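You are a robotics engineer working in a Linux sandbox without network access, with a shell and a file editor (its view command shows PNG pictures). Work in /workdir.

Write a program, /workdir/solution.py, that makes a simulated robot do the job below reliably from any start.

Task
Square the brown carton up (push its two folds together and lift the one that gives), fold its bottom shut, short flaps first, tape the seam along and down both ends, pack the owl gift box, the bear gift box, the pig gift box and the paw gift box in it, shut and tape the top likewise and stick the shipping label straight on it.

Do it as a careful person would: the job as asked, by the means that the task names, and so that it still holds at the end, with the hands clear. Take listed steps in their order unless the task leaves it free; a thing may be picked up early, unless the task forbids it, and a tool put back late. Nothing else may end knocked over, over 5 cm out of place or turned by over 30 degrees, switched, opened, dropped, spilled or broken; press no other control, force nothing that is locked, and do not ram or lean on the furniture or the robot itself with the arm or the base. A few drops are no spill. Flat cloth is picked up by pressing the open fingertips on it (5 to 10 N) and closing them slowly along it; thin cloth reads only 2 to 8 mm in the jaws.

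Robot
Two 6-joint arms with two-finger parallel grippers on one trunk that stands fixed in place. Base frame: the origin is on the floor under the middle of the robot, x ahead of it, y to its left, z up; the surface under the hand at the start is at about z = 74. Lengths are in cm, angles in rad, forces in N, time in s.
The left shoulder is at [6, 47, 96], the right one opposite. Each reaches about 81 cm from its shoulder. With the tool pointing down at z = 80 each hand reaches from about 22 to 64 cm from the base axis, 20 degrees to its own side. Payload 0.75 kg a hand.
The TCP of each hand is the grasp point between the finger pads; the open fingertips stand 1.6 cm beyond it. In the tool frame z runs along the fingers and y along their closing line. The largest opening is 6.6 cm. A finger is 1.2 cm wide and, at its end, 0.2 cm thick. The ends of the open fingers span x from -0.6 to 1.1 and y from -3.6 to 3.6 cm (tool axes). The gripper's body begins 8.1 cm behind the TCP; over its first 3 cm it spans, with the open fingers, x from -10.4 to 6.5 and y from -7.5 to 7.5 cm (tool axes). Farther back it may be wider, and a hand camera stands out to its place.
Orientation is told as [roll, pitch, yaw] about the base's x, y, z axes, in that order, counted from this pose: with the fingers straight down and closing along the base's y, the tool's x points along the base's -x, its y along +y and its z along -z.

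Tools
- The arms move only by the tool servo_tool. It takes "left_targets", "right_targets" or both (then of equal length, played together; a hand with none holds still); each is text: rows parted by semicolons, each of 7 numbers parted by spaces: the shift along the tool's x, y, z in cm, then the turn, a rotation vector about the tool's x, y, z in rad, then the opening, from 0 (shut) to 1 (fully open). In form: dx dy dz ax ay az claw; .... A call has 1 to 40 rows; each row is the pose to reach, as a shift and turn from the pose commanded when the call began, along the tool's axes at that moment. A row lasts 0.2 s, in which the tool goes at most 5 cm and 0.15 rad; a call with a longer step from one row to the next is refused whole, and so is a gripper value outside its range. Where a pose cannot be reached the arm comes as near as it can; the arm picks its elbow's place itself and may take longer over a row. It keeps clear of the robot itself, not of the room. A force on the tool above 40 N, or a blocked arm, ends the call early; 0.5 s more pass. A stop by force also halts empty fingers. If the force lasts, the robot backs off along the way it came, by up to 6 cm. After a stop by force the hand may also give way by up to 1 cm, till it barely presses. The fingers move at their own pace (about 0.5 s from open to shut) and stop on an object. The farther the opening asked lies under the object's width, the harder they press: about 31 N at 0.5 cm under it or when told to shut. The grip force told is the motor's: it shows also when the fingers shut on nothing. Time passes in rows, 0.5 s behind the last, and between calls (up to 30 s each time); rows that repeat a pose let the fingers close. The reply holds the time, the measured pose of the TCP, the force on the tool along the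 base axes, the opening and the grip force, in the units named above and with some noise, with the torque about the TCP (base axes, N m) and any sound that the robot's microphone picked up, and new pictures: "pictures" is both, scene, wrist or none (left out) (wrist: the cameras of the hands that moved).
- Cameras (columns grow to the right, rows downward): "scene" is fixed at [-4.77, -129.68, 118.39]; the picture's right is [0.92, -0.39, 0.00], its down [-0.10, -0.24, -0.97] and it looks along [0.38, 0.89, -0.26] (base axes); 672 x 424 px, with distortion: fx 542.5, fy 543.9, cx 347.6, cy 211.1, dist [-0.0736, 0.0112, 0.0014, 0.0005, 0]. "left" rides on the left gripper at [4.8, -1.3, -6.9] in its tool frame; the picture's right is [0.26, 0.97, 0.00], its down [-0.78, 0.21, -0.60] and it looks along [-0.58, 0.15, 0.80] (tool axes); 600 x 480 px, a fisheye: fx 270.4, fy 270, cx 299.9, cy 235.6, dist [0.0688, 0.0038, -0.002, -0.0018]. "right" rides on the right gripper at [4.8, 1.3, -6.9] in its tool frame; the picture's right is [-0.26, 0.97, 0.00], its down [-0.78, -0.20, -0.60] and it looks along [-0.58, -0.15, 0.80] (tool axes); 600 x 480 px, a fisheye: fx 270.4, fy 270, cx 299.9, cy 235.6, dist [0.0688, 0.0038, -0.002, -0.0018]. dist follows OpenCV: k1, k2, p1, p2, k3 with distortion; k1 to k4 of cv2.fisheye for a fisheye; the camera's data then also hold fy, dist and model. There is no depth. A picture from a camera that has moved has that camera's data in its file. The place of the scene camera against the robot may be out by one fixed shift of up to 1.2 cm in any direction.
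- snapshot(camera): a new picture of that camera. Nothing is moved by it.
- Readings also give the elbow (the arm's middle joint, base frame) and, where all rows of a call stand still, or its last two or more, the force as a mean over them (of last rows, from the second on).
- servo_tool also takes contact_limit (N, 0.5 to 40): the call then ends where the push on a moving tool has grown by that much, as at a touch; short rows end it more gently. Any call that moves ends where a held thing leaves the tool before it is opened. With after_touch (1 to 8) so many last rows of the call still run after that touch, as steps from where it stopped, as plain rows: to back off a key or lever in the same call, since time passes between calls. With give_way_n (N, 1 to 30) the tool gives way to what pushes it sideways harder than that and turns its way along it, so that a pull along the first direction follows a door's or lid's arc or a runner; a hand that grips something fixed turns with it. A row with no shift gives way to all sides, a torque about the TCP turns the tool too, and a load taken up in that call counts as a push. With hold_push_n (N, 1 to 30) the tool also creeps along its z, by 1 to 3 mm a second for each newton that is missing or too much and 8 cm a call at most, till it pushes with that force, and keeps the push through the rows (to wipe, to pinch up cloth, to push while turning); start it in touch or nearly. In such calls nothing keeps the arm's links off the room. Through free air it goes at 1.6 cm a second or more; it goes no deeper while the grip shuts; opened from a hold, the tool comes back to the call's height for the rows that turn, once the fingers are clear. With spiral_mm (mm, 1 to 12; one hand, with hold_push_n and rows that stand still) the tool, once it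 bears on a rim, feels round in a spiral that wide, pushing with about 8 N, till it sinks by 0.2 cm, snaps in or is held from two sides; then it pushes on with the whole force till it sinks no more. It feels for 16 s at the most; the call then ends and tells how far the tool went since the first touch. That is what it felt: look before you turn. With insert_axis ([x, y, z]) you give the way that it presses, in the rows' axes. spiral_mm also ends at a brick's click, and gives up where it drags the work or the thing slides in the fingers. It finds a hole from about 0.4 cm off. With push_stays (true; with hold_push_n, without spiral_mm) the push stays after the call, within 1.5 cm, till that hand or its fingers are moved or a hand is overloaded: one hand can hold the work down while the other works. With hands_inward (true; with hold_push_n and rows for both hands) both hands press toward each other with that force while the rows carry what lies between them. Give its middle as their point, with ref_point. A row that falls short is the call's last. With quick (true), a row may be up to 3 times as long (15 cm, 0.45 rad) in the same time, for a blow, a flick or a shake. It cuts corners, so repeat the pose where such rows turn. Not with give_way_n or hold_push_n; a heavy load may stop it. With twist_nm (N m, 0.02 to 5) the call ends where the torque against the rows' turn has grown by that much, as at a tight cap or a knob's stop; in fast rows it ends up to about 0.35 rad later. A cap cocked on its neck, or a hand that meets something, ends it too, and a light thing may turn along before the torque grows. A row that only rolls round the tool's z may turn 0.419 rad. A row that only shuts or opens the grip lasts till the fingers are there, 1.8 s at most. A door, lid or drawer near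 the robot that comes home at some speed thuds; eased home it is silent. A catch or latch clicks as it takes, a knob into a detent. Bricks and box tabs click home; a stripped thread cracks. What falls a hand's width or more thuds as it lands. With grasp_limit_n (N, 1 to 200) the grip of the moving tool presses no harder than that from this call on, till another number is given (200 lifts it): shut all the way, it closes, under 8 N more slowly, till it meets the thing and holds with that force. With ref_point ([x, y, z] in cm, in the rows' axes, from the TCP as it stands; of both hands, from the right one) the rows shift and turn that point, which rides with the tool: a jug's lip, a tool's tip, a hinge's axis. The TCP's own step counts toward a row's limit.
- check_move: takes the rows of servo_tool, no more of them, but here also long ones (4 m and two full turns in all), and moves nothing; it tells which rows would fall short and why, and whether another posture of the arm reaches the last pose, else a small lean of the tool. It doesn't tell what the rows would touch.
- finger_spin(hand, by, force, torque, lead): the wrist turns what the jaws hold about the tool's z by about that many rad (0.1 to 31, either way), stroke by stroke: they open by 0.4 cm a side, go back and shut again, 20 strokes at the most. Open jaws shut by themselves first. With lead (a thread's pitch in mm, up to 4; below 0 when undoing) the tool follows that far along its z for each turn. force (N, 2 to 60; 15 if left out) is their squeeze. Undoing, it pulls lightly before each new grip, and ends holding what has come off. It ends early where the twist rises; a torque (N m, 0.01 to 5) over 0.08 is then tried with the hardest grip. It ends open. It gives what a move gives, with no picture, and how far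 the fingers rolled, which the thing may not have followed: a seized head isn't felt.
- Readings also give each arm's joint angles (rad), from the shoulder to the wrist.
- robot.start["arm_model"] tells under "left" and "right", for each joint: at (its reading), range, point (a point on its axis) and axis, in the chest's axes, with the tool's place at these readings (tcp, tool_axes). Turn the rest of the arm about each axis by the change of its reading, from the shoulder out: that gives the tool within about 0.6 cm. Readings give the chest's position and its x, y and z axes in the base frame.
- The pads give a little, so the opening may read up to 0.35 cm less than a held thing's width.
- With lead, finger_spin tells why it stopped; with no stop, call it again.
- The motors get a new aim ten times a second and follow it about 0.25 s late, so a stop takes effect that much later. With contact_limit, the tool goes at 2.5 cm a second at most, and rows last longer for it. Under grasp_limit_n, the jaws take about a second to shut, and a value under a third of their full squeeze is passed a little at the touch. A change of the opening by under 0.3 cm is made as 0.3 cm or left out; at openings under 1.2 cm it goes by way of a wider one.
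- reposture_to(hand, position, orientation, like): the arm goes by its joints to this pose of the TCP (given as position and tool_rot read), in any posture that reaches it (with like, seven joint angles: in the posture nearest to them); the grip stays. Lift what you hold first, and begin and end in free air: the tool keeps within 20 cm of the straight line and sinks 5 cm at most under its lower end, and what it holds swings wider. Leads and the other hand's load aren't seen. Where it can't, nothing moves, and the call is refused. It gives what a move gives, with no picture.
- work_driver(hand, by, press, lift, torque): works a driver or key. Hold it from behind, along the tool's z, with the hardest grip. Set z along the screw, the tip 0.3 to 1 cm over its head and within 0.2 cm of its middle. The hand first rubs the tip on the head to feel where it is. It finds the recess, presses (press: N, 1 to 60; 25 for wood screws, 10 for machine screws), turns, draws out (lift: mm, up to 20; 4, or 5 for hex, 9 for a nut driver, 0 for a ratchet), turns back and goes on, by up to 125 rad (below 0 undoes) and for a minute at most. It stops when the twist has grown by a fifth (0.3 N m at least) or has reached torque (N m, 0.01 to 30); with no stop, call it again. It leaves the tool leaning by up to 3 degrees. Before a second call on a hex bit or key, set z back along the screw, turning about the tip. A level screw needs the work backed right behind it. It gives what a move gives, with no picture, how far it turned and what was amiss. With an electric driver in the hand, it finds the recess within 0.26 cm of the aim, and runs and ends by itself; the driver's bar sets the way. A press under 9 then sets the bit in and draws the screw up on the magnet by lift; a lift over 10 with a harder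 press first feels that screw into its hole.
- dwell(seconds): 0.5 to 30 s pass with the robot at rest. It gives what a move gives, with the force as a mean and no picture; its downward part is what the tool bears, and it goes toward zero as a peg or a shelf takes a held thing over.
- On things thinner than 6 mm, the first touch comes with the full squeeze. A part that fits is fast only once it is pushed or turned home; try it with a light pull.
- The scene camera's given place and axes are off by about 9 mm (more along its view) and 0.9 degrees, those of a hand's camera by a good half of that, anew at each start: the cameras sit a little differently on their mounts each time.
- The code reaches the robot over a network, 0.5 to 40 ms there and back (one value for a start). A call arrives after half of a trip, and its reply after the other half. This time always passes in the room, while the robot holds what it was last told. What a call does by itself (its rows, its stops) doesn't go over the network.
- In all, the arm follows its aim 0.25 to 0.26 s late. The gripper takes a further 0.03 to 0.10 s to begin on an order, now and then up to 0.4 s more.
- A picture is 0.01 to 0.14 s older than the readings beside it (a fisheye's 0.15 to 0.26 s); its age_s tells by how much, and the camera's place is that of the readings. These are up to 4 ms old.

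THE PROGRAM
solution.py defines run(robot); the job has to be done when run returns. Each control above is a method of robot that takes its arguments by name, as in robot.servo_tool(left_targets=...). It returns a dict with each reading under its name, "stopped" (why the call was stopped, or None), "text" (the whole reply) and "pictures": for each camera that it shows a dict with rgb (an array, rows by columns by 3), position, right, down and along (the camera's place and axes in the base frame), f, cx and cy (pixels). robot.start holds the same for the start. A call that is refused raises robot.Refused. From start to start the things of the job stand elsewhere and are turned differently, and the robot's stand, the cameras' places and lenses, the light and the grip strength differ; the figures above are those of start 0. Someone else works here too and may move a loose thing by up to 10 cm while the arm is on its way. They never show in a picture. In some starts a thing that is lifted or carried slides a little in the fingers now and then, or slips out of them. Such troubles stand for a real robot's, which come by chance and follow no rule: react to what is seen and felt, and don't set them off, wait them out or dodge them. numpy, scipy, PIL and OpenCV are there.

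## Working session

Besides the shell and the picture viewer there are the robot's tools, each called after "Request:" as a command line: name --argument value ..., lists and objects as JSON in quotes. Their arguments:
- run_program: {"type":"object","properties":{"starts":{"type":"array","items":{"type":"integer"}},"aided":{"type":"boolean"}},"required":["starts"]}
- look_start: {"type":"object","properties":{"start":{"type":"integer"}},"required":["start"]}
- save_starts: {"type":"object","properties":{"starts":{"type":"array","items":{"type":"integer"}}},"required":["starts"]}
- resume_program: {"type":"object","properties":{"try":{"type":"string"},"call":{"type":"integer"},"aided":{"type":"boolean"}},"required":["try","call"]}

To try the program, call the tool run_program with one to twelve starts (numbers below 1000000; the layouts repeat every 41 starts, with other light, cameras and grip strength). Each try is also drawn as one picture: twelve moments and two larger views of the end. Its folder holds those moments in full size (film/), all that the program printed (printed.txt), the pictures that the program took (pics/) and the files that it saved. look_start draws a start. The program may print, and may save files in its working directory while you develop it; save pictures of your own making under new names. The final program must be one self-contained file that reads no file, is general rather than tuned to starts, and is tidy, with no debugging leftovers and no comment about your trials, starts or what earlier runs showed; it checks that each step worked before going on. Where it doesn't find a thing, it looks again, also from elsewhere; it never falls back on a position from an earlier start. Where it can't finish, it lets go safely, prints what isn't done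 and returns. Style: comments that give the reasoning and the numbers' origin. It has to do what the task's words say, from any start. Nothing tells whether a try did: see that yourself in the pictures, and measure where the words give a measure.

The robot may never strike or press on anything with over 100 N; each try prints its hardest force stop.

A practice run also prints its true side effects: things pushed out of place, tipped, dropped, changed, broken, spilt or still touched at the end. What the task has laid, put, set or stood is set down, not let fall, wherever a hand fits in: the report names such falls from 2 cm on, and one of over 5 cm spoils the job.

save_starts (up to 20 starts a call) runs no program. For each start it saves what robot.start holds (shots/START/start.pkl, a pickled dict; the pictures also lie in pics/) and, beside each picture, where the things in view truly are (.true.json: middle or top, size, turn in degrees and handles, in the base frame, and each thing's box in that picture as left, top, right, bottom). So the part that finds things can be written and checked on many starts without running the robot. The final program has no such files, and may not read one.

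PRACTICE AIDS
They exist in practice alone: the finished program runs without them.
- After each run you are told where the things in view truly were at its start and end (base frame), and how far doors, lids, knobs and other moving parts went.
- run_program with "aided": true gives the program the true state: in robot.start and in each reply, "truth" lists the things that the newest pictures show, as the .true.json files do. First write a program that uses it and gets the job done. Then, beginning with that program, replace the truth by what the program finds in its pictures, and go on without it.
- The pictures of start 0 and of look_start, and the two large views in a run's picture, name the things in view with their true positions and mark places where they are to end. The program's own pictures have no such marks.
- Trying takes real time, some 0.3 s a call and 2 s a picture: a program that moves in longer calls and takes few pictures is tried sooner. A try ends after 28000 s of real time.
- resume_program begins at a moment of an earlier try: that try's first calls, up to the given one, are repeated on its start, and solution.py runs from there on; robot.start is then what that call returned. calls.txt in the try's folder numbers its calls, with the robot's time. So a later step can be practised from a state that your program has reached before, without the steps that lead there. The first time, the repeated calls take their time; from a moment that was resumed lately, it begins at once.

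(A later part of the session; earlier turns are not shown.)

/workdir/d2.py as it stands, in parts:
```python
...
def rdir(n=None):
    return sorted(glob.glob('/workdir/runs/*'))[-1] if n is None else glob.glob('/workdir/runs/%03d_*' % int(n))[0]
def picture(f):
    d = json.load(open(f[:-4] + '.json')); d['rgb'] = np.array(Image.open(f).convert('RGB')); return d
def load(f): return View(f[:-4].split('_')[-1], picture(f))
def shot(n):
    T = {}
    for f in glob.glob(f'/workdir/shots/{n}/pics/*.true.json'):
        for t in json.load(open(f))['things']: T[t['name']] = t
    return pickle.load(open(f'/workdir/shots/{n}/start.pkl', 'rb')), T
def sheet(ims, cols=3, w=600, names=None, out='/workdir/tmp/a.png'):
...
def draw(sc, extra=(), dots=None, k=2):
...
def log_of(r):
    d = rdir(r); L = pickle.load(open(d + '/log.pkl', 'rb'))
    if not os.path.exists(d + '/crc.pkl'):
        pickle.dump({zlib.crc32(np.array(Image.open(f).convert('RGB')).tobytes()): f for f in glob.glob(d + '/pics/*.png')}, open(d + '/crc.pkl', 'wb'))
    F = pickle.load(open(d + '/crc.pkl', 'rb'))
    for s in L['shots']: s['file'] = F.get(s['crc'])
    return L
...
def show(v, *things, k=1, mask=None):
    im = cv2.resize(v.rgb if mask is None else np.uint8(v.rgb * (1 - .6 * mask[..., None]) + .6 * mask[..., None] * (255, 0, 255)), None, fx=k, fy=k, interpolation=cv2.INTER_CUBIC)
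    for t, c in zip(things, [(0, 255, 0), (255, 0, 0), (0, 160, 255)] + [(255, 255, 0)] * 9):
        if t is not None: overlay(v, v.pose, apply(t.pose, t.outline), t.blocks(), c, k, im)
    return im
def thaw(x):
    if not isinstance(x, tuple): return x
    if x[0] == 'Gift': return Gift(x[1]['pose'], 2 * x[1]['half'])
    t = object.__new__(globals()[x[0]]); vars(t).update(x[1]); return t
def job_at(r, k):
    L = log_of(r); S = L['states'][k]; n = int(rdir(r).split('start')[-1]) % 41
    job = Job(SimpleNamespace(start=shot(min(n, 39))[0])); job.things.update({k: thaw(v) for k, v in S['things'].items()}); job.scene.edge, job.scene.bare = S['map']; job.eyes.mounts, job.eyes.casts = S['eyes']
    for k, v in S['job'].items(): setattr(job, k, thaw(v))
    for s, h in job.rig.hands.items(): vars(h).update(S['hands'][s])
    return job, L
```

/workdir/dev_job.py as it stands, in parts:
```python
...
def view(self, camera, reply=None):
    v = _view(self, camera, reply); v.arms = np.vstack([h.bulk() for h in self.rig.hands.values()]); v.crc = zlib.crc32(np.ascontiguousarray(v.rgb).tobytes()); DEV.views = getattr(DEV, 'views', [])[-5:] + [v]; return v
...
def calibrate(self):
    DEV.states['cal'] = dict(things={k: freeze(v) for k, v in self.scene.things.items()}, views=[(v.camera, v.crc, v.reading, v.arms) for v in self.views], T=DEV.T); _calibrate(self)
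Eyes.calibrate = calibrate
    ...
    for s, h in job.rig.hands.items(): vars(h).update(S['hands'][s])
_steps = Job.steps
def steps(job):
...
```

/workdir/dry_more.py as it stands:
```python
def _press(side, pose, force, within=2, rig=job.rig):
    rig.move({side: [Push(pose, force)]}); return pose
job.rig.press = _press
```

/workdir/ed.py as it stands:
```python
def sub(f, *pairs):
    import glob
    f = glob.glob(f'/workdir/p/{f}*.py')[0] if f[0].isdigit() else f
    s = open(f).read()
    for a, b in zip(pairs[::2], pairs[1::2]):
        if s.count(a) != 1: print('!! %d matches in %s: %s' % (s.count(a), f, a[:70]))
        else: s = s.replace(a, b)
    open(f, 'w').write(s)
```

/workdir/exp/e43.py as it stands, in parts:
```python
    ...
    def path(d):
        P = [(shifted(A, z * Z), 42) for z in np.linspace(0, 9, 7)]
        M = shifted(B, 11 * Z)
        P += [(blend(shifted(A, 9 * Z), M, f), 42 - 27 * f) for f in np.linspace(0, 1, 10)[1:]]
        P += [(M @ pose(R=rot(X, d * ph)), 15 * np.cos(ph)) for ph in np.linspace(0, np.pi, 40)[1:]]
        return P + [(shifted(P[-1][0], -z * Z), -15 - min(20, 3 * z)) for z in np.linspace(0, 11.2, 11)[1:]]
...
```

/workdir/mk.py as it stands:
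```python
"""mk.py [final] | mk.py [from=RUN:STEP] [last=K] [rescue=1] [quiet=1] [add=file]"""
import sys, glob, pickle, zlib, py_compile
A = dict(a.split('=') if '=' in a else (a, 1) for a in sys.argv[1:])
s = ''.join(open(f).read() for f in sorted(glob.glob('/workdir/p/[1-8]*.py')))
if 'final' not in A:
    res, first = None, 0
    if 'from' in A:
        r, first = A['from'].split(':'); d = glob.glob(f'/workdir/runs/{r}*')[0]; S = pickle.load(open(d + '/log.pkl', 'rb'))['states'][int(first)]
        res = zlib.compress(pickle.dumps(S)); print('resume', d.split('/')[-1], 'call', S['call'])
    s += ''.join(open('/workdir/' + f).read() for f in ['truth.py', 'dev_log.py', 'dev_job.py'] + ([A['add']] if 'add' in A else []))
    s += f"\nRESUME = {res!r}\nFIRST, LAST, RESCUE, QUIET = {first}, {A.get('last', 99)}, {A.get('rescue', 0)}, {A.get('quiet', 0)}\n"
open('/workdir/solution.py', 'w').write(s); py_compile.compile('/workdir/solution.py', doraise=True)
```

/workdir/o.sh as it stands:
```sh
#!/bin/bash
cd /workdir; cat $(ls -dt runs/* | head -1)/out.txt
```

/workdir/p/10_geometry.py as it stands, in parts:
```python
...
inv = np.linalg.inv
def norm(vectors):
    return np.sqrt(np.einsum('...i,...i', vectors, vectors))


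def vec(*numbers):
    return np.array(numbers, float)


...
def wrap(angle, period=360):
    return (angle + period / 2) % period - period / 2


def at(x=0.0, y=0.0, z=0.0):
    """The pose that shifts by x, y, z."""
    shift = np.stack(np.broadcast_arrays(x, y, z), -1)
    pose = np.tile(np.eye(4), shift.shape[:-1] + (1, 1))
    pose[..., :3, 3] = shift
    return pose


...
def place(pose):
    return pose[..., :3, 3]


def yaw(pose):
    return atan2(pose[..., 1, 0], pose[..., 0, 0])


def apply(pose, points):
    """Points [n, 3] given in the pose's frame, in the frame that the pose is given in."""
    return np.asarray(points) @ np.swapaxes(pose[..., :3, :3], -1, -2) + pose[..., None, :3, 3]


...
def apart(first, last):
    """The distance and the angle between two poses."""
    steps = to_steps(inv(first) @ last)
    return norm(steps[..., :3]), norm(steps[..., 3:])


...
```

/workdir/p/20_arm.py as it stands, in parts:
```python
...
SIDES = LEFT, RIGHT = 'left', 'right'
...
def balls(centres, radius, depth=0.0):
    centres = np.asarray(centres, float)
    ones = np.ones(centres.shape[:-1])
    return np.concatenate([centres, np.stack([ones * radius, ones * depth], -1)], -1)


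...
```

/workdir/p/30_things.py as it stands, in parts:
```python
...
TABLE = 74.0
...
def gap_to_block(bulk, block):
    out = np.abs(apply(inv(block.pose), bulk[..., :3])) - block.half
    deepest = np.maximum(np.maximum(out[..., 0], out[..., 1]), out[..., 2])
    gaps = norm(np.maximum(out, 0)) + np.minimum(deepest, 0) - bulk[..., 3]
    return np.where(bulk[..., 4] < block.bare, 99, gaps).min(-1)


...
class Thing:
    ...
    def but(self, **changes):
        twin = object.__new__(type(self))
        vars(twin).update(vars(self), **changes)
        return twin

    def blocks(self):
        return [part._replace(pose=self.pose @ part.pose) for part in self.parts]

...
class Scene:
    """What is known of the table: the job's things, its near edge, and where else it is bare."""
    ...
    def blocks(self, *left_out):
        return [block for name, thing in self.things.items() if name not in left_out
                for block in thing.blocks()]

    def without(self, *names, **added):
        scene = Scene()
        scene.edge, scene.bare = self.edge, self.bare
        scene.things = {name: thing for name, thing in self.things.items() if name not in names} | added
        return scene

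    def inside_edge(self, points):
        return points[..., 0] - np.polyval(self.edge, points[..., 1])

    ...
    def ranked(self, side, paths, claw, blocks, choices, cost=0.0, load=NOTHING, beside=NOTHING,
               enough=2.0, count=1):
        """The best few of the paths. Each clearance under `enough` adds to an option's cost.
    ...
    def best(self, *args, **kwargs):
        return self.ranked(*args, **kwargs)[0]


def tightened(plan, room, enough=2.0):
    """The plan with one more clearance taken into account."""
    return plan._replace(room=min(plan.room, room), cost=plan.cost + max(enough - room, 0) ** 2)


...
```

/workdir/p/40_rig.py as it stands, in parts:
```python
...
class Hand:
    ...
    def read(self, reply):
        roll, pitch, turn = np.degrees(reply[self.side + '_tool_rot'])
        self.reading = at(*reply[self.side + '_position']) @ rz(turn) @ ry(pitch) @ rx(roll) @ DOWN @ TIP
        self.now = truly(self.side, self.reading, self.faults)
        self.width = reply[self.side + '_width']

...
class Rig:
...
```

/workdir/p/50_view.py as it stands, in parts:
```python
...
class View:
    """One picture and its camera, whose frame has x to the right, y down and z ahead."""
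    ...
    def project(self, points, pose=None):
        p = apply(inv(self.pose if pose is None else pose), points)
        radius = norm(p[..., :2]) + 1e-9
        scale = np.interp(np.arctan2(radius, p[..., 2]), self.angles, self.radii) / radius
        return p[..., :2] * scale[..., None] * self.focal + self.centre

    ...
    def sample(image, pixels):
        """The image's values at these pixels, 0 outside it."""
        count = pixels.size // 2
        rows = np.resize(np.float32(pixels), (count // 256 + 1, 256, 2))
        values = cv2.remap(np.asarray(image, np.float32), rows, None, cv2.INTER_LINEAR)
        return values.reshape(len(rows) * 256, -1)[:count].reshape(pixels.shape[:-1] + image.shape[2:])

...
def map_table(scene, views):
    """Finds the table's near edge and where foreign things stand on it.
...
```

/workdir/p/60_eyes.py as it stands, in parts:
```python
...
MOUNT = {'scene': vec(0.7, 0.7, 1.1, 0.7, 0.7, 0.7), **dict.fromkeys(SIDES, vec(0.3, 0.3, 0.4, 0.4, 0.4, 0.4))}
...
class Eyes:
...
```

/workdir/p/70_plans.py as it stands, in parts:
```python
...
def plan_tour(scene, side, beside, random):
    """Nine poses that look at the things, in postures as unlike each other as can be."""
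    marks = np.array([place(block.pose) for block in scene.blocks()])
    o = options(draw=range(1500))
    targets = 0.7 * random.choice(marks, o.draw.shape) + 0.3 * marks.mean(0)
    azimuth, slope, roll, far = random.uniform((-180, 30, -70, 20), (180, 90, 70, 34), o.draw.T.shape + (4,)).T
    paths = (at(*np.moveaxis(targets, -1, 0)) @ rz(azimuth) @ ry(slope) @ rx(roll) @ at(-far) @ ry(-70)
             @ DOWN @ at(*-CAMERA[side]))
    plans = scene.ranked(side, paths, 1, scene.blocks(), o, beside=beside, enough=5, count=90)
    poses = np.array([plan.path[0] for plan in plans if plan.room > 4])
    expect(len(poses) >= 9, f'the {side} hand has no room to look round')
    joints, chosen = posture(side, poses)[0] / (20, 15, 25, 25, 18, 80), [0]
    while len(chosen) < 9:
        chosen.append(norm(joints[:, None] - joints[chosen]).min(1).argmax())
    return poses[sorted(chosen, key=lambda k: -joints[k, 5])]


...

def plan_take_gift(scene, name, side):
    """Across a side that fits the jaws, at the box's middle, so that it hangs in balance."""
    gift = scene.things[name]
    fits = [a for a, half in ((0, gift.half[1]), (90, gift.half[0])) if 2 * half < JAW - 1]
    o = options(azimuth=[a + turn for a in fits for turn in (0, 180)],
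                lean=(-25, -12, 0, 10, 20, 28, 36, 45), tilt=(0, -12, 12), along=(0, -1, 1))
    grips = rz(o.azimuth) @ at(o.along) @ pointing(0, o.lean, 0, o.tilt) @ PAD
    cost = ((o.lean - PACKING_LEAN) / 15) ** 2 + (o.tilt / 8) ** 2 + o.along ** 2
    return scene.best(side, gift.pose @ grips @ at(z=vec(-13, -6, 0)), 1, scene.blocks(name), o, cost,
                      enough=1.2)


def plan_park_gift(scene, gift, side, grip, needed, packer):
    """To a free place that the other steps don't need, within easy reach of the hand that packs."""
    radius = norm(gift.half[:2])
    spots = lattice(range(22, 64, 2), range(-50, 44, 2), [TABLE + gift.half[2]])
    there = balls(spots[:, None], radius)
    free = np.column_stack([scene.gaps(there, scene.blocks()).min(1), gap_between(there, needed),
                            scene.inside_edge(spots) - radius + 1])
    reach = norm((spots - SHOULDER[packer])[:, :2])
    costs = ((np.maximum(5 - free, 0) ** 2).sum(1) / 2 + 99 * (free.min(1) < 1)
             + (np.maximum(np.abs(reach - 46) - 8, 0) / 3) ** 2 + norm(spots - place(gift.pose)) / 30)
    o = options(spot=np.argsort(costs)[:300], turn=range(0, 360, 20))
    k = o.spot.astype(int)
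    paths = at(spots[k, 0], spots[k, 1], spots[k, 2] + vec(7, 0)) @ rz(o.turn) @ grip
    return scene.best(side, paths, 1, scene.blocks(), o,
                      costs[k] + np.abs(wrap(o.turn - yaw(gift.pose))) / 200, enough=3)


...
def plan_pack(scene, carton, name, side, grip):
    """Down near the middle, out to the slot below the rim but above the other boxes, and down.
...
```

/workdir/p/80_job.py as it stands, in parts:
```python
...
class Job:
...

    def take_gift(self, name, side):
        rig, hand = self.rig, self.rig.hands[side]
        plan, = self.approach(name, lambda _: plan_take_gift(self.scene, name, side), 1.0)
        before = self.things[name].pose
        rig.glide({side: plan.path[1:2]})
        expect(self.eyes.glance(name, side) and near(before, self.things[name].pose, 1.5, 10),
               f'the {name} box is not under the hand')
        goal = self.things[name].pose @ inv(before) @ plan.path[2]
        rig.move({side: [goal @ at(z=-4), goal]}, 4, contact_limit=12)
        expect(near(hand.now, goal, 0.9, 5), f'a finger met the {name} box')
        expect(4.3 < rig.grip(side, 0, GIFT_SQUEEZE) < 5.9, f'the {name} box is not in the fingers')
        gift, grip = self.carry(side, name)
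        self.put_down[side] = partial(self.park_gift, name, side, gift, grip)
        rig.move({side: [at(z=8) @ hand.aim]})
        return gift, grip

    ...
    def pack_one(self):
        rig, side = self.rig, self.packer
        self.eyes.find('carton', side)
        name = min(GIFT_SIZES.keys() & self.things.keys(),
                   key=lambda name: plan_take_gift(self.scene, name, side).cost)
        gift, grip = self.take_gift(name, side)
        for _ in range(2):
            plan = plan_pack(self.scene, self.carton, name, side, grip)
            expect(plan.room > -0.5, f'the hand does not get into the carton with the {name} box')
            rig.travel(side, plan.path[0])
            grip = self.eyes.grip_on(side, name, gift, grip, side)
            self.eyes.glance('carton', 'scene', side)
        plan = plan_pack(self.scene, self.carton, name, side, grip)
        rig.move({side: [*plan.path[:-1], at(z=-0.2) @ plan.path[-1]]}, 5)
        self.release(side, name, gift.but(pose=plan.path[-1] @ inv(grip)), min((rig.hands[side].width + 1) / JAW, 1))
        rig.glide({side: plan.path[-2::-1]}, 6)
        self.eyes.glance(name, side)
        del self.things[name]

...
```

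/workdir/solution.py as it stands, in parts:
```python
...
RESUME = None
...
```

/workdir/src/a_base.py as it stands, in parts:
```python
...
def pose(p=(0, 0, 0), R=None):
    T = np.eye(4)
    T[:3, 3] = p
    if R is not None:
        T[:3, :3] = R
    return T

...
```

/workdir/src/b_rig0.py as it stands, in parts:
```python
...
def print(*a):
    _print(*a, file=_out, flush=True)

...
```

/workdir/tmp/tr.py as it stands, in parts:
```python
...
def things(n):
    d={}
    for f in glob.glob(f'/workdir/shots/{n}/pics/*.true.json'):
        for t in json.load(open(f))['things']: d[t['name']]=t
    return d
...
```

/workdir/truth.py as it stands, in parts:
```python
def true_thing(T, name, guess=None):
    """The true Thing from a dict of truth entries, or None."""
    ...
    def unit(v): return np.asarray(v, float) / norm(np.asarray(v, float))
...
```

Request:
resume_program --try "064_start0" --call 69 --aided true

```text
start 0: the program ran to its end; ended at 110 s after 0 calls; force stops 0; side effects: none; picture: runs/065_start0/film.png
truly, at the start (base frame, cm): owl gift box middle [43.1, 8.4, 76.1], turned -102.0 degrees; brown carton inside top [37.0, -23.0, 82.3], turned -90.0 degrees; bear gift box middle [34.1, 15.7, 75.6], turned -117.0 degrees; pig gift box middle [29.8, 4.2, 75.7], turned 160.0 degrees; paw gift box middle [34.9, -8.5, 75.4], turned 88.0 degrees; shipping label middle [53.5, 1.5, 81.5], turned -90.0 degrees; brown carton back wall middle [41.5, -39.0, 75.1], turned to 178.0 degrees (shut 90.0, open 0.0); brown carton right wall middle [41.5, -42.0, 74.5], turned to 2.0 degrees (shut 90.0, open 0.0); brown carton back bottom flap middle [32.4, -39.0, 75.1], turned to 0.0 degrees (shut 90.0, open 0.0); brown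 carton back top flap middle [50.6, -39.0, 75.1], turned to 0.0 degrees (shut 90.0, open 0.0); brown carton right bottom flap middle [32.8, -42.0, 74.5], turned to -0.0 degrees (shut 90.0, open 0.0); brown carton right top flap middle [50.2, -42.0, 74.5], turned to -0.0 degrees (shut 90.0, open 0.0); brown carton front bottom flap middle [32.4, -23.0, 74.2], turned to 0.0 degrees (shut 90.0, open 0.0); brown carton left wall middle [41.5, -20.0, 74.8], turned to 2.0 degrees (shut 90.0, open 0.0); brown carton front top flap middle [50.6, -23.0, 74.2], turned to 0.0 degrees (shut 90.0, open 0.0); brown carton left bottom flap middle [32.8, -20.0, 74.8], turned to 0.0 degrees (shut 90.0, open 0.0)
truly, at the end (base frame, cm): brown carton middle [41.5, -23.0, 74.2], turned -90.0 degrees; owl gift box middle [43.1, 8.4, 76.1], turned -102.0 degrees; brown carton inside top [37.0, -23.0, 82.3], turned -90.0 degrees; bear gift box middle [34.1, 15.7, 75.6], turned -117.0 degrees; pig gift box middle [29.8, 4.2, 75.7], turned 160.0 degrees; paw gift box middle [34.9, -8.5, 75.4], turned 88.0 degrees; shipping label middle [53.5, 1.5, 81.5], turned -90.0 degrees; label feeder middle [56.1, 1.5, 77.7], turned -90.0 degrees; brown carton left bottom flap middle [32.8, -20.0, 74.8], turned to 0.0 degrees (shut 90.0, open 0.0); brown carton left wall middle [41.5, -20.0, 74.8], turned to 2.0 degrees (shut 90.0, open 0.0); brown carton left top flap middle [50.2, -20.0, 74.8], turned to 0.0 degrees (shut 90.0, open 0.0); brown carton front bottom flap middle [32.4, -23.0, 74.2], turned to 0.0 degrees (shut 90.0, open 0.0); brown carton back bottom flap middle [32.4, -39.0, 75.1], turned to 0.0 degrees (shut 90.0, open 0.0); brown carton right bottom flap middle [32.8, -42.0,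 74.5], turned to -0.0 degrees (shut 90.0, open 0.0); brown carton front top flap middle [50.6, -23.0, 74.2], turned to 0.0 degrees (shut 90.0, open 0.0); brown carton back wall middle [41.5, -39.0, 75.1], turned to 178.0 degrees (shut 90.0, open 0.0)
truly, parts that move: brown carton back wall turns from 90 (shut) to 0 (open) degrees: 178 at the start, 178 to 178 on the way, 178 at the end; brown carton right wall turns from 90 (shut) to 0 (open) degrees: 2 at the start, 2 to 2 on the way, 2 at the end; brown carton back bottom flap turns from 90 (shut) to 0 (open) degrees: 0 at the start, 0 to 0 on the way, 0 at the end; brown carton back top flap turns from 90 (shut) to 0 (open) degrees: 0 at the start, 0 to 0 on the way, 0 at the end; brown carton right bottom flap turns from 90 (shut) to 0 (open) degrees: -0 at the start, -0 to -0 on the way, -0 at the end; brown carton right top flap turns from 90 (shut) to 0 (open) degrees: -0 at the start, -0 to -0 on the way, -0 at the end; brown carton front bottom flap turns from 90 (shut) to 0 (open) degrees: 0 at the start, 0 to 0 on the way, 0 at the end; brown carton left wall turns from 90 (shut) to 0 (open) degrees: 2 at the start, 2 to 2 on the way, 2 at the end
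```

```bash
cd /workdir && ./o.sh | tail -n +14
```

```text
  File "solution.py", line 1101, in view
    picture = (reply or self.rig.robot.snapshot(camera=camera))['pictures'][camera]
              ~~~~~~~~~~~~~~~~~~~~~~~~~~~~~~~~~~~~~~~~~~~~~~~~~~~~~~~~~~~~~^^^^^^^^
KeyError: 'right'

  110 real 71 s, 0 calls, 1 pictures
```

```bash
cd /workdir && export OMP_NUM_THREADS=1 OPENBLAS_NUM_THREADS=1; python3 - <<'E'
from ed import sub
sub('70', '''def plan_take_gift(scene, name, side):
    """Across a side that fits the jaws, at the box's middle, so that it hangs in balance."""''','''def plan_take_gift(scene, name, side, carton=None):
    """Across a side that fits the jaws, at the box's middle, so that it hangs in balance; and, if
    it is to go into a carton, with a grip that gets it there."""''',
'''    return scene.best(side, gift.pose @ grips @ at(z=vec(-13, -6, 0)), 1, scene.blocks(name), o, cost,
                      enough=1.2)
''','''    plans = scene.ranked(side, gift.pose @ grips @ at(z=vec(-13, -6, 0)), 1, scene.blocks(name), o, cost,
                         enough=1.2, count=12 if carton else 1)
    if carton:
        plans = [tightened(plan, plan_pack(scene, carton, name, side, inv(gift.pose) @ plan.path[-1]).room)
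                 for plan in plans]
    return min(plans, key=lambda plan: plan.cost)
''',
'''    return scene.best(side, paths, 1, scene.blocks(), o,
                      costs[k] + np.abs(wrap(o.turn - yaw(gift.pose))) / 200, enough=3)''','''    plans = scene.ranked(side, paths, 1, scene.blocks(), o,
                         costs[k] + np.abs(wrap(o.turn - yaw(gift.pose))) / 200, enough=3, count=20)

    def later(plan):
        parked = scene.without(gift=gift.but(pose=plan.path[-1] @ inv(grip)))
        return plan.cost + plan_take_gift(parked, 'gift', packer).cost

    return min(plans, key=later)''')
sub('80', "    def take_gift(self, name, side):", "    def take_gift(self, name, side, carton=None):", "plan_take_gift(self.scene, name, side), 1.0)", "plan_take_gift(self.scene, name, side, carton), 1.0)",
 "gift, grip = self.take_gift(name, side)", "gift, grip = self.take_gift(name, side, self.carton)",
 "plan_take_gift(self.scene, name, side).cost)", "plan_take_gift(self.scene, name, side, self.carton).cost)")
s=open('dev_job.py').read()
s=s.replace("_steps = Job.steps","""_einit = Eyes.__init__
def einit(self, rig):
    if RESUME: self.rig, self.scene, self.views = rig, rig.scene, []
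    else: _einit(self, rig)
Eyes.__init__ = einit
_steps = Job.steps""")
open('dev_job.py','w').write(s)
E
python3 dry.py "[0,1,9,3]"; python3 mk.py from=064:2 last=6
```

```text
0 left 1099s cpu 20: 
1 left 1092s cpu 17: 
9 left 1098s cpu 25: 
3 left 1080s cpu 26: 
resume 064_start0 call 69
```

Request:
resume_program --try "064_start0" --call 69 --aided true

```text
start 0: the program ran to its end; ended at 563 s after 164 calls; force stops 0; side effects: ct fence tipped; ct fence was pushed out of place; picture: runs/066_start0/film.png
truly, at the start (base frame, cm): owl gift box middle [43.1, 8.4, 76.1], turned -102.0 degrees; brown carton inside top [37.0, -23.0, 82.3], turned -90.0 degrees; bear gift box middle [34.1, 15.7, 75.6], turned -117.0 degrees; pig gift box middle [29.8, 4.2, 75.7], turned 160.0 degrees; paw gift box middle [34.9, -8.5, 75.4], turned 88.0 degrees; shipping label middle [53.5, 1.5, 81.5], turned -90.0 degrees; brown carton back wall middle [41.5, -39.0, 75.1], turned to 178.0 degrees (shut 90.0, open 0.0); brown carton right wall middle [41.5, -42.0, 74.5], turned to 2.0 degrees (shut 90.0, open 0.0); brown carton back bottom flap middle [32.4, -39.0, 75.1], turned to 0.0 degrees (shut 90.0, open 0.0); brown carton back top flap middle [50.6, -39.0, 75.1], turned to 0.0 degrees (shut 90.0, open 0.0); brown carton right bottom flap middle [32.8, -42.0, 74.5], turned to -0.0 degrees (shut 90.0, open 0.0); brown carton right top flap middle [50.2, -42.0, 74.5], turned to -0.0 degrees (shut 90.0, open 0.0); brown carton front bottom flap middle [32.4, -23.0, 74.2], turned to 0.0 degrees (shut 90.0, open 0.0); brown carton left wall middle [41.5, -20.0, 74.8], turned to 2.0 degrees (shut 90.0, open 0.0); brown carton front top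 flap middle [50.6, -23.0, 74.2], turned to 0.0 degrees (shut 90.0, open 0.0); brown carton left bottom flap middle [32.8, -20.0, 74.8], turned to 0.0 degrees (shut 90.0, open 0.0)
truly, at the end (base frame, cm): brown carton middle [41.2, -3.8, 87.1], turned 141.0 degrees; owl gift box middle [52.4, 22.3, 76.1], turned -100.0 degrees; brown carton inside top [36.1, -10.2, 91.6], turned 141.0 degrees; bear gift box middle [41.9, 32.1, 75.6], turned -120.0 degrees; pig gift box middle [55.7, 36.2, 75.7], turned 150.0 degrees; paw gift box middle [48.5, 42.1, 76.1], turned 130.0 degrees; shipping label middle [53.5, 1.5, 81.5], turned -90.0 degrees; brown carton right bottom flap middle [30.1, -5.6, 92.6], turned to 79.7 degrees (shut 90.0, open 0.0); brown carton back bottom flap middle [30.5, -16.2, 96.3], turned to -0.0 degrees (shut 90.0, open 0.0); brown carton front bottom flap middle [41.2, -3.8, 96.3], turned to 0.0 degrees (shut 90.0, open 0.0); brown carton right wall middle [27.1, -3.0, 87.1], turned to 87.6 degrees (shut 90.0, open 0.0); brown carton left bottom flap middle [41.5, -14.3, 92.0], turned to 87.3 degrees (shut 90.0, open 0.0); brown carton back wall middle [30.5, -16.2, 87.1], turned to 92.4 degrees (shut 90.0, open 0.0); brown carton right top flap middle [27.1, -3.0, 78.4], turned to -0.0 degrees (shut 90.0, open 0.0); brown carton left wall middle [44.6, -17.0, 87.1], turned to 87.6 degrees (shut 90.0, open 0.0); brown carton back top flap middle [30.5, -16.1, 78.0], turned to 0.5 degrees (shut 90.0, open 0.0)
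truly, parts that move: brown carton back wall turns from 90 (shut) to 0 (open) degrees: 178 at the start, 45 to 178 on the way, 92.4 at the end; brown carton right wall turns from 90 (shut) to 0 (open) degrees: 2 at the start, 2 to 135 on the way, 87.6 at the end; brown carton back bottom flap turns from 90 (shut) to 0 (open) degrees: 0 at the start, -6.6 to 0 on the way, -0 at the end; brown carton back top flap turns from 90 (shut) to 0 (open) degrees: 0 at the start, -1.2 to 0.5 on the way, 0.5 at the end; brown carton right bottom flap turns from 90 (shut) to 0 (open) degrees: -0 at the start, -0 to 131.9 on the way, 79.7 at the end; brown carton right top flap turns from 90 (shut) to 0 (open) degrees: -0 at the start, -0 to -0 on the way, -0 at the end; brown carton front bottom flap turns from 90 (shut) to 0 (open) degrees: 0 at the start, 0 to 0.2 on the way, 0 at the end; brown carton left wall turns from 90 (shut) to 0 (open) degrees: 2 at the start, 2 to 135 on the way, 87.6 at the end
```

```bash
cd /workdir && ./o.sh | tail -n +14
```

```text
  193 #9 see paw ls 0.98 err [-0.2 -0.2 -0.   0.3]
  196 #10 see paw l 1.11 err [-0.2 -0.2 -0.   0.4]
  202   width 5.11 miss [ 0.2 -0.1 -0.2]
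  212 #11 grip paw 0.77 [-0.1 -0.   0.   0.1 -0.4 -0.3]
  218 == 3 square the carton up call 133
  223 #12 see carton rs 1.18 err [ 0.  -0.1  0.1 -0.1]
  226 #13 see carton rs 1.17 err [ 0.4 -0.1  0.1 -0.4]
  230   press right [ 0.   0.  -0.1]
  238 #14 see carton rs 1.17 err [ 0.1 -0.   0.1 -0.3]
  248 #15 see carton lrs 1.11 err [ 0.6 -0.2  0.1 -1.4]
  252   touch_table 0.13
  256   touch_table -0.10
  313 #16 BAD carton rs 0.96 err [ 0.4  7.3 -5.   0.1] [-6  0  1 -1 -1] true [ 30.4 -34.1  87.4 -93.4] [2 0 0 0 0]
  313 == 4 stand it up call 174
  321 #17 BAD carton rs 1.00 err [ 0.7  7.  -5.1 -0.5] [-1  1 -3 -5 -2] true [ 30.4 -34.1  87.4 -93.4] [2 0 0 0 0]
  326   width 0.28 miss [ 0.  -0.1  0. ]
  338 == 5 fold the short bottom flaps call 183
  347 #18 BAD carton ls 0.93 err [ 8.1 -0.8 -0.  36.9] [ 0 -2 -3  2 -1] true [ 28.   -9.9  92.1 106.4] [0 0 0 0 0]
  356 #19 BAD carton lrs 0.93 err [ 8.4 -0.4 -0.1 36.1] [ 0 -1  1 -1 -4] true [ 28.   -9.9  92.1 106.4] [0 0 0 0 0]
  356    bend/l 0.3 finger-0x16x18@9 lean=20 tilt=0 roll=-135
  446 #20 BAD carton ls 0.94 err [ 8.2 -0.8  0.1 36.8] [0 2 3 0 1] true [ 27.9 -10.   92.1 105.2] [-2 80 84  0  0]
  462 #21 BAD carton lrs 0.96 err [ 8.3 -0.7  0.2 37. ] [0 1 2 1 0] true [ 27.9 -10.   92.1 105.2] [-2 80 84  0  0]
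  462    bend/l -0.4 finger-0x16x18@9 lean=20 tilt=0 roll=135
  462    bend/r 0.5 finger-0x16x18@9 lean=8 tilt=0 roll=135
  508 #22 BAD carton ls 0.95 err [ 8.2 -0.7  0.2 36.9] [ 0 -4  2  1  0] true [ 27.6  -9.7  92.1 105. ] [-2 80 87  0  0]
  516 #23 BAD carton lrs 0.94 err [ 8.2 -0.8  0.2 37. ] [0 2 1 0 0] true [ 27.6  -9.7  92.1 105. ] [-2 80 87  0  0]
  516    bend/l -0.9 finger-0x16x18@9 lean=20 tilt=0 roll=135
  516    bend/r -0.0 finger-0x16x18@9 lean=8 tilt=0 roll=135
  563 #24 BAD carton ls 0.96 err [ 8.2 -0.7  0.2 37.1] [ 0 -3  2  0  0] true [ 27.4  -9.4  92.1 104.6] [-2 80 87  0  0]
  563 TROUBLE the short flaps spring open < 
  563 Traceback (most recent call last):
  File "solution.py", line 2238, in dev_run
    try: main(robot)
         ~~~~^^^^^^^
  File "solution.py", line 2140, in run
    step()
    ~~~~^^
  File "solution.py", line 2335, in go
    try: step()
         ~~~~^^
  File "solution.py", line 1963, in fold_short
    raise Trouble('the short flaps spring open')
<run_path>.Trouble: the short flaps spring open

  563 real 456 s, 118 calls, 47 pictures
```

```bash
cd /workdir && export OMP_NUM_THREADS=1 OPENBLAS_NUM_THREADS=1; cat truth.py; sed -n '/^def map_table/,$p' p/50_view.py; cat > tmp/t.py <<'E'
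exec(open('/workdir/d2.py').read())
job,L=job_at(66,3); L0=log_of(64)
print(os.listdir(rdir(66)+'/film'))
sheet([draw(job.scene,[job.taping,job.packing,job.squaring],job.needed,4)[100:380,20:520]]+[s['file'] for s in L0['shots'][3:4]]+[s['file'] for s in L['shots'] if s['camera']=='left'][11:12],3,520)
for k,v in L['shots'][-1]['T'].items():
    if k in ('brown carton','brown carton inside','brown carton back wall'): print(v)
E
python3 tmp/t.py
```

```text
def true_thing(T, name, guess=None):
    """The true Thing from a dict of truth entries, or None."""
    from scipy.optimize import least_squares
    def unit(v): return np.asarray(v, float) / norm(np.asarray(v, float))
    if name in GIFT_SIZES:
        t = T.get(name + ' gift box')
        return t and Gift(at(*t['centre']) @ rz(t['yaw']), t['size'])
    if name == 'feeder':
        t = T.get('shipping label')
        return t and Feeder(at(*t['centre']) @ rz(t['yaw'] + 90) @ at(-5.7))
    if name == 'gun':
        t = T.get('red tape gun')
        if not t: return None
        if t['tilt'] < 3: return Gun(at(*t['centre'][:2], 76.9) @ rz(t['yaw']) @ at(-9.33, -1.73))
        def res(p):
            G = guess.pose @ from_steps(p); u = G[:3, 0]
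            return np.r_[(place(G) - t['handles'][0]) / .03, (place(G @ at(9.33, 1.73)) - t['centre']) / .03, (np.degrees(np.arccos(np.clip(G[2, 2], -1, 1))) - t['tilt']) / .3, wrap(yaw(G) - t['yaw']) / .3 * min(1, 8 * np.hypot(*u[:2]))]
        return Gun(guess.pose @ from_steps(least_squares(res, np.zeros(6)).x))
    if name == 'flat':
        t = T.get('brown carton inside')
        if not t: return None
        a = t['yaw'] + 90
        w = T.get('brown carton back wall')
        if w: d = np.subtract(w['centre'], w['pivot']); a = (a + atan2(d[1], d[0]) - 90) / 2
        return Flat(at(*t['top'][:2], 74) @ rz(a) @ at(4.5))
    if name == 'carton':
        W = {s: T.get(f'brown carton {s} wall') for s in ('left', 'right', 'back')}
        s = 'right' if W['right'] else 'left'
        w = W[s]
        if not w: return None
        th = w['now']; x = -unit(w['axis']); d = unit(np.subtract(w['centre'], w['pivot']))
        y = -Rotation.from_rotvec(x * np.radians(th + (-1.25 if s == 'right' else 1.25))).apply(d)
        if W['left'] and W['right']: y = unit(np.subtract(W['left']['pivot'], W['right']['pivot']))
        z = unit(np.cross(x, y)); y = np.cross(z, x)
        mid = np.array(w['pivot']) + (11 if s == 'right' else -11) * y + 8 * (-cos(th) * y + sin(th) * z)
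        end = 'top' if guess.floored else 'bottom'
        kz = x if guess.floored else -x
        kx = y if y @ guess.pose[:3, 0] > 0 else -y
        K = at(*mid + 5.05 * kz); K[:3, :3] = np.column_stack([kx, np.cross(kz, kx), kz])
        names = (['left', 'right'] if kx @ y > 0 else ['right', 'left']) + (['front', 'back'] if K[:3, 1] @ z > 0 else ['back', 'front'])
        flaps = [T.get(f'brown carton {n} {end} flap', {'now': g})['now'] for n, g in zip(names, guess.flaps)]
        e = K[:3, :3].T @ (-cos(th) * y + sin(th) * z)
        return Carton(K, flaps, guess.floored, wrap(atan2(e[1], e[0]) - 90, 180))
_ranked = Scene.ranked
def ranked(self, side, paths, claw, blocks, choices, cost=0.0, load=NOTHING, beside=NOTHING, enough=2.0, count=1):
    import sys
    plans = _ranked(self, side, paths, claw, blocks, choices, cost, load, beside, enough, count)
    fr = sys._getframe(1)
    while fr and not fr.f_code.co_name.startswith('plan_'): fr = fr.f_back
    name = fr.f_code.co_name[5:] if fr else '?'
    for p in plans:
        def why(p=p):
            q, span = posture(side, p.path); r = []
            J = np.minimum(q - JOINT_LOW, JOINT_HIGH - q) / 4; i, j = np.unravel_index(J.argmin(), J.shape); r.append((J.min(), f'q{j + 1}@{i}'))
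            r.append(((REACH - span).min(), f'reach@{span.argmax()}'))
            if np.abs(np.diff(q, axis=0)).max(initial=0) > 120: r.append((-9, 'jump'))
            bl = [b for b in blocks if b.pose.ndim < 4]
            g = np.stack([self.gaps(p.swept[:, [k]], bl) for k in range(p.swept.shape[1])]); k, i, j = np.unravel_index(g.argmin(), g.shape)
            part = 'arm' if k < 13 else 'finger' if k < 35 else 'cam' if k == 35 else 'rail' if k < 46 else 'body' if k < 52 else 'dummy' if k < 55 else 'load'
            what = ['foreign', 'table', 'bench', 'post', 'foot', 'foot'][j] if j < 6 else 'x'.join('%.0f' % (2 * h) for h in bl[j - 6].half)
            r.append((g.min(), f'{part}-{what}@{i}'))
            r.append((gap_to_itself(p.swept, load).min(), 'self')); g = gap_between(p.swept, beside); r.append((g.min(), f'beside@{g.argmin()}'))
            return min(r)
        p.choice._why = why; p.choice._name = name
    return plans
Scene.ranked = ranked
def tell(p, opts=True):
    r, w = p.choice._why()
    return f"{p.choice._name}/{p.side[0]} {p.room:.1f} {w if r < p.room + .01 else 'other'}" + (' ' + ' '.join(f'{k[:4]}={v:g}' for k, v in vars(p.choice).items() if k[0] != '_') if opts else '')
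def map_table(scene, views):
    """Finds the table's near edge and where foreign things stand on it.

    A cell is bare if any view shows the table's colour there. Lamps of different colours tint the
    table unevenly, so that colour is fitted as a smooth field, to the ground amid the job's things.
    """
    cells = np.dstack([*np.meshgrid(MAP_X, MAP_Y, indexing='ij'), np.full(scene.bare.shape, TABLE)])
    x, y = (cells[..., 0] - 45) / 30, cells[..., 1] / 50
    terms = np.dstack([np.ones_like(x), x, y, x * y / 3, x * x / 3, y * y / 3])
    known = np.vstack([moved(b.pose, filling(b.half + 1, 1.6)) for b in scene.blocks()])
    marks = np.array([place(b.pose) for b in scene.blocks()])
    amid = cv2.fillConvexPoly(np.zeros(x.shape, np.uint8), cv2.convexHull(
        np.int32(2 * (marks[:, [1, 0]] - (MAP_Y[0], MAP_X[0])))), 1) > 0
    near = ndimage.distance_transform_edt(~amid) < 20
    bare, behind, other = (np.zeros(x.shape, bool) for _ in range(3))
    for view in views:
        pixels = view.project(cells)
        colour = view.sample(cv2.medianBlur(view.colour, 5), pixels)
        clear = view.sample(view.clear, pixels) > 0.99
        covered = view.sample(view.covered_by(known), pixels) > 0
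        if view.camera in SIDES:  # a hand's tilt is too uncertain for flat angles
            clear &= norm(cells - place(view.pose)) < 1.7 * (view.pose[2, 3] - TABLE)
        ground = near & clear & ~covered
        if ground.sum() > 1000:
            scale = vec(0.09, 0.13, 0.6)
            off = colour - terms @ robust_fit(terms[ground], colour[ground],
                                              np.median(colour[ground], 0), scale)
            alike = (norm(off / scale) < 1) & (off[..., 2] < 0.35)
            bare |= clear & ~covered & ndimage.binary_opening(alike, iterations=2)
            other |= clear & ~covered & ~alike
            behind |= clear & covered
    patches = ndimage.label(bare | behind | amid)[0]
    bare &= np.isin(patches, patches[amid])
    first = bare.argmax(0)
    rims = [j for j, i in enumerate(first) if other[max(i - 4, 0):i, j].any() and MAP_X[i] < 40]
    expect(len(rims) > 30, 'the near edge of the table is not seen')
    edge = MAP_X[first[rims]]
    scene.edge = robust_fit(np.vander(MAP_Y[rims], 2), edge, np.percentile(edge, 35), 5.0)
    free = bare | behind | amid | (scene.inside_edge(cells) < 3)
    free = ~ndimage.binary_opening(~free, iterations=2, border_value=1)
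    scene.bare = (ndimage.distance_transform_edt(free) - ndimage.distance_transform_edt(~free)) / 2


['10_516s.png', '07_321s.png', '08_386s.png', '00_110s.png', '04_223s.png', '06_297s.png', '05_238s.png', '02_160s.png', '11_563s.png', '09_446s.png', '03_185s.png', '01_131s.png']
{'name': 'brown carton', 'centre': [41.2, -3.8, 87.1], 'size': [22.0, 10.1, 0.4], 'yaw': 141.0, 'tilt': 90, 'foot_top_z': [82.1, 92.2], 't': 563.1}
{'name': 'brown carton inside', 'top': [36.1, -10.2, 91.6], 'size': [20.8, 14.8], 'yaw': 141.0, 't': 563.1}
{'name': 'brown carton back wall', 'centre': [30.5, -16.2, 87.1], 'moves': 'turns', 'axis': [0.0, 0.0, 1.0], 'pivot': [22.0, -9.2, 87.1], 'now': 92.4, 'shut_open': [90.0, 0.0], 't': 563.1}
```

View /workdir/tmp/a.png

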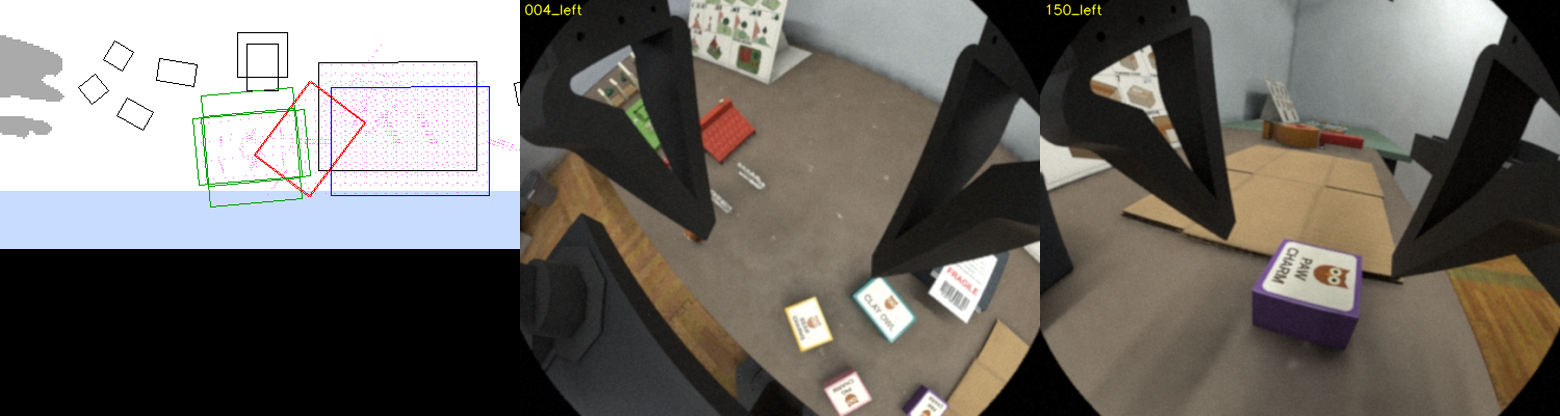

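```bash
cd /workdir && export OMP_NUM_THREADS=1 OPENBLAS_NUM_THREADS=1; python3 - <<'E'
from ed import sub
s=open('truth.py').read()
a,b=s.index("        y = -Rotation.from_rotvec(x"),s.index("        end = 'top'")
s=s[:a]+"""        if s == 'left': d = -d
        y = -Rotation.from_rotvec(x * np.radians(th - 1.25)).apply(d)
        if W['left'] and W['right']: y = unit(np.subtract(W['left']['centre'], W['right']['centre']))
        z = unit(np.cross(x, y)); y = np.cross(z, x)
        mid = np.mean([W[k]['centre'] for k in SIDES], 0) if W['left'] and W['right'] else np.array(w['centre']) + (11.17 if s == 'right' else -11.17) * y
"""+s[b:]
open('truth.py','w').write(s)
sub('50', """    A cell is bare if any view shows the table's colour there. Lamps of different colours tint the
    table unevenly, so that colour is fitted as a smooth field, to the ground amid the job's things.
""", """    A cell is taken if many of the views show another colour than the table's at it or next to it;
    that also finds thin upright things. Lamps of different colours tint the table unevenly, so its
    colour is fitted as a smooth field, to the ground amid the job's things.
""", "    for view in views:\n        pixels = view.project(cells)", "    votes, voters = np.zeros((2, *x.shape))\n    for view in views:\n        pixels = view.project(cells)",
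"cv2.medianBlur(view.colour, 5)", "cv2.medianBlur(view.colour, 3)",
"            behind |= clear & covered\n", """            behind |= clear & covered
            odd = ndimage.uniform_filter(np.float32(clear & ~covered & ~alike), 7) > 0.1
            votes, voters = votes + (clear & ~covered & odd), voters + (clear & ~covered)
""", "    free = ~ndimage.binary_opening(~free, iterations=2, border_value=1)\n", "    free = ~ndimage.binary_opening(~free, iterations=2, border_value=1)\n    free &= (votes <= 0.5 * voters) | (votes < 2) | amid | (scene.inside_edge(cells) < 3)\n")
E
cat >> d2.py <<'E'
def surveyed(r):
    """Eyes of a run just before calibration"""
    L = log_of(r); C = L['states']['cal']; F = pickle.load(open(rdir(r) + '/crc.pkl', 'rb'))
    E = object.__new__(Eyes); E.scene = Scene(); E.rig = Rig(SimpleNamespace(start=shot(0)[0]), E.scene); E.mounts = dict.fromkeys(MOUNT, np.zeros(6)); E.views = []
    for c, crc, reading, arms in C['views']:
        v = View(c, picture(F[crc]), arms); v.given, v.reading = v.pose, reading; E.views.append(v)
    E.scene.things.update({k: thaw(v) for k, v in C['things'].items()}); E.casts = C.get('casts') or L['states'][1]['eyes'][1]
    return E, C['T']
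E
sed -i "s/for v in self.views\], T=DEV.T)/for v in self.views], T=DEV.T, casts=self.casts)/" dev_job.py
cat > tmp/t.py <<'E'
exec(open('/workdir/d2.py').read())
E,T=surveyed(64); E.calibrate(); map_table(E.scene,E.views)
L=log_of(66)
for rep,h in L['calls']:
    if 355<rep['t']<446: print(rep['t'],*[(place(h[s][1]-h[s][0]).round(1), rep[s+'_wrist_force']) for s in SIDES])
sheet([draw(E.scene,k=3), np.array(Image.open(rdir(66)+'/film/08_386s.png').convert('RGB'))],2,700)
E
python3 tmp/t.py
```

```text
355.7 (array([ 0.1,  0.3, -0.4]), [0.0, 1.0, -1.9]) (array([-0. ,  0.2, -0.4]), [-5.6, -2.9, -3.3])
362.5 (array([ 0.1,  0.1, -0.3]), [5.7, -8.8, 2.9]) (array([ 0.1,  0. , -0.4]), [-2.1, 2.0, 3.3])
386.4 (array([ 0.1,  0.1, -0.3]), [4.2, -6.8, 3.5]) (array([ 0.1, -0. , -0.4]), [-2.7, 1.9, 3.1])
410.2 (array([ 0. ,  0.1, -0.3]), [4.3, -6.7, 3.5]) (array([ 0.1, -0. , -0.4]), [-0.7, 1.5, 3.3])
434.0 (array([ 0. ,  0.1, -0.3]), [5.0, -7.0, 3.7]) (array([ 0.1, -0. , -0.4]), [-1.2, 2.9, 2.8])
439.3 (array([-0.3, -0.2, -0.3]), [0.0, -1.1, -1.3]) (array([ 0.1, -0.2, -0.3]), [-4.9, -2.5, -2.2])
443.2 (array([-0.3, -0.2, -0.3]), [0.3, -1.1, -1.1]) (array([ 0.1, -0.1,  0.3]), [1.6, 2.0, 1.8])
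444.5 (array([0.5, 0.1, 0.3]), [-0.5, 3.1, -1.0]) (array([ 0. , -0.1,  0.3]), [1.9, 1.2, 1.5])
445.5 (array([0.6, 0. , 0.4]), [-0.8, 2.5, 0.6]) (array([ 0. , -0.1,  0.3]), [2.0, 0.4, 1.8])
```

View /workdir/tmp/a.png

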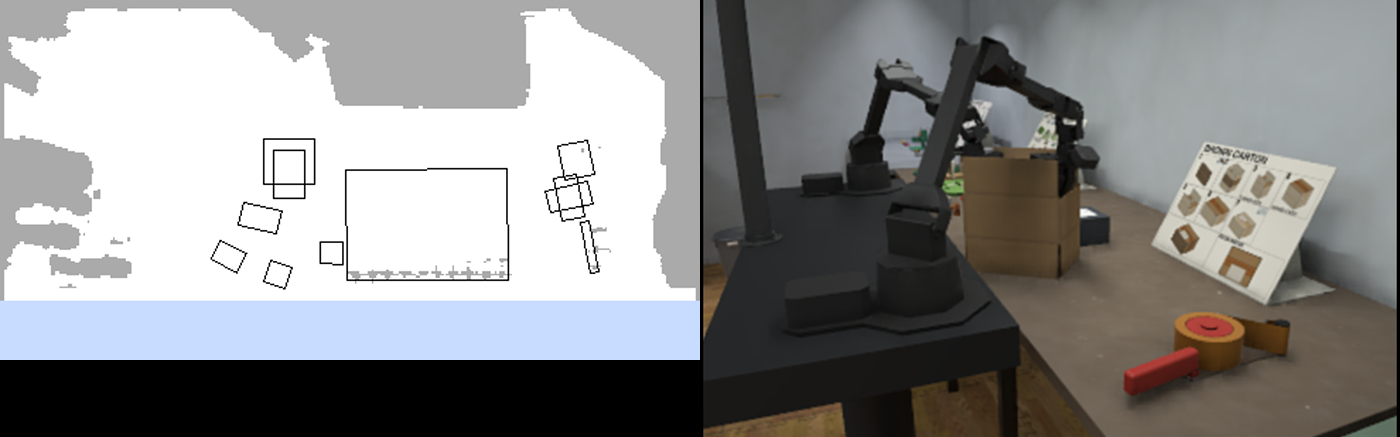

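```bash
cd /workdir && export OMP_NUM_THREADS=1 OPENBLAS_NUM_THREADS=1; cat > tmp/t.py <<'E'
exec(open('/workdir/d2.py').read())
E,T=surveyed(64); E.calibrate()
cells = np.dstack([*np.meshgrid(np.arange(70,15,-.25), np.arange(65,15,-.25), indexing='ij'), np.full((220,200), TABLE)]); ims=[]
for v in E.views:
    px=v.project(cells); c=v.sample(v.clear,px)>.99
    if v.camera in SIDES: c&=norm(cells - place(v.pose)) < 1.7 * (v.pose[2, 3] - TABLE)
    if c.mean()>.15: ims.append(np.uint8(v.sample(np.float32(v.rgb),px)*(.4+.6*c[...,None])))
sheet(ims,7,200)
E
python3 tmp/t.py
```

```text
(no output)
```

View /workdir/tmp/a.png

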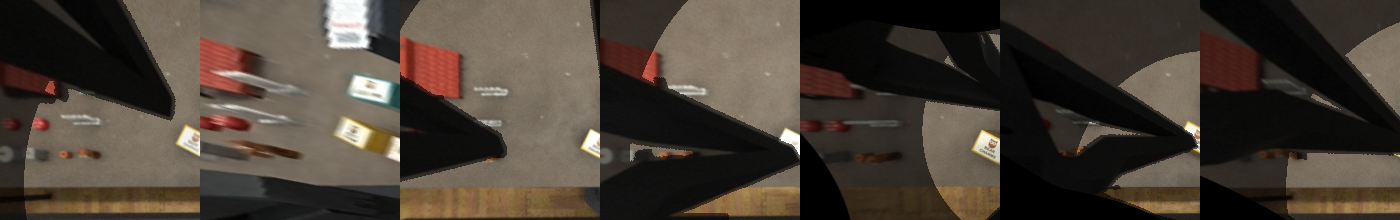

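```bash
cd /workdir && export OMP_NUM_THREADS=1 OPENBLAS_NUM_THREADS=1; python3 - <<'E'
from ed import sub
sub('50', """            odd = ndimage.uniform_filter(np.float32(clear & ~covered & ~alike), 7) > 0.1
            votes, voters = votes + (clear & ~covered & odd), voters + (clear & ~covered)
""", """            steep = clear & ~covered & (view.camera in SIDES)
            votes += steep & (ndimage.uniform_filter(np.float32(steep & ~alike), 7) > 0.1)
            voters += steep
""", "    free &= (votes <= 0.5 * voters) | (votes < 2) | amid | (scene.inside_edge(cells) < 3)\n",
"""    ours = np.min([gap_to_block(balls(cells[:, :, None], 4), block) for block in scene.blocks()], 0) < 0
    free &= (votes <= 0.3 * voters) | ours | amid | (scene.inside_edge(cells) < 4)
""")
sub('60', "(22, 0, -22, -55)", "(36, 18, -2, -26, -55)", "count >= 3", "count >= 4")
E
cat > tmp/t.py <<'E'
exec(open('/workdir/d2.py').read())
E,T=surveyed(64); E.calibrate(); map_table(E.scene,E.views)
L=log_of(66); F=pickle.load(open(rdir(66)+'/crc.pkl','rb'))
ims=[draw(E.scene,k=3)]
for k in (16,17,18,19,20,21,22,24):
    l=L['looks'][k]; th=thaw(l['after']); s=[s for s in L['shots'] if s['crc']==l['views'][-1][1]][0]
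    tr=true_thing({a:b for a,b in s['T'].items() if b['t']>l['t']-1},'carton',th); print(k,place(th.pose-tr.pose).round(1),apart(th.pose,tr.pose)[1].round(1),round(th.skew-tr.skew,1),(th.flaps-tr.flaps).round(),tr.flaps)
    if k in (20,): c,crc,pose=l['views'][0]; v=View(c,picture(F[crc])); v.pose=pose; ims.append(show(v,th))
sheet(ims,2,600)
E
python3 tmp/t.py
```

```text
16 [ 0.   0.6 -0.1] 0.2 -6.3 [ 0.  1. -1. -1.] [-0.  -0.   0.2  0. ]
17 [ 0.3  0.3 -0.1] 0.5 -1.0 [ 1. -3. -5. -2.] [-0.  -0.   0.2  0. ]
18 [-0.3 -0.5 -0. ] 1.1 -0.5 [-2. -3.  2. -1.] [-0.  -0.   0.2  0. ]
19 [ 0.  -0.1 -0.1] 0.3 -0.1 [-1.  1. -1. -4.] [-0.  -0.   0.2  0. ]
20 [-0.2 -0.3  0.1] 0.3 0.1 [ 2.  3. -0.  1.] [79.6 83.5  0.  -0. ]
21 [-0.1 -0.1  0.2] 0.2 -0.3 [1. 2. 1. 0.] [79.6 83.5  0.  -0. ]
22 [-0.2 -0.1  0.2] 0.3 0.1 [-4.  2.  1.  0.] [79.7 87.1  0.  -0. ]
24 [-0.2 -0.2  0.2] 0.3 0.2 [-3.  2.  0. -0.] [79.7 87.3  0.  -0. ]
```

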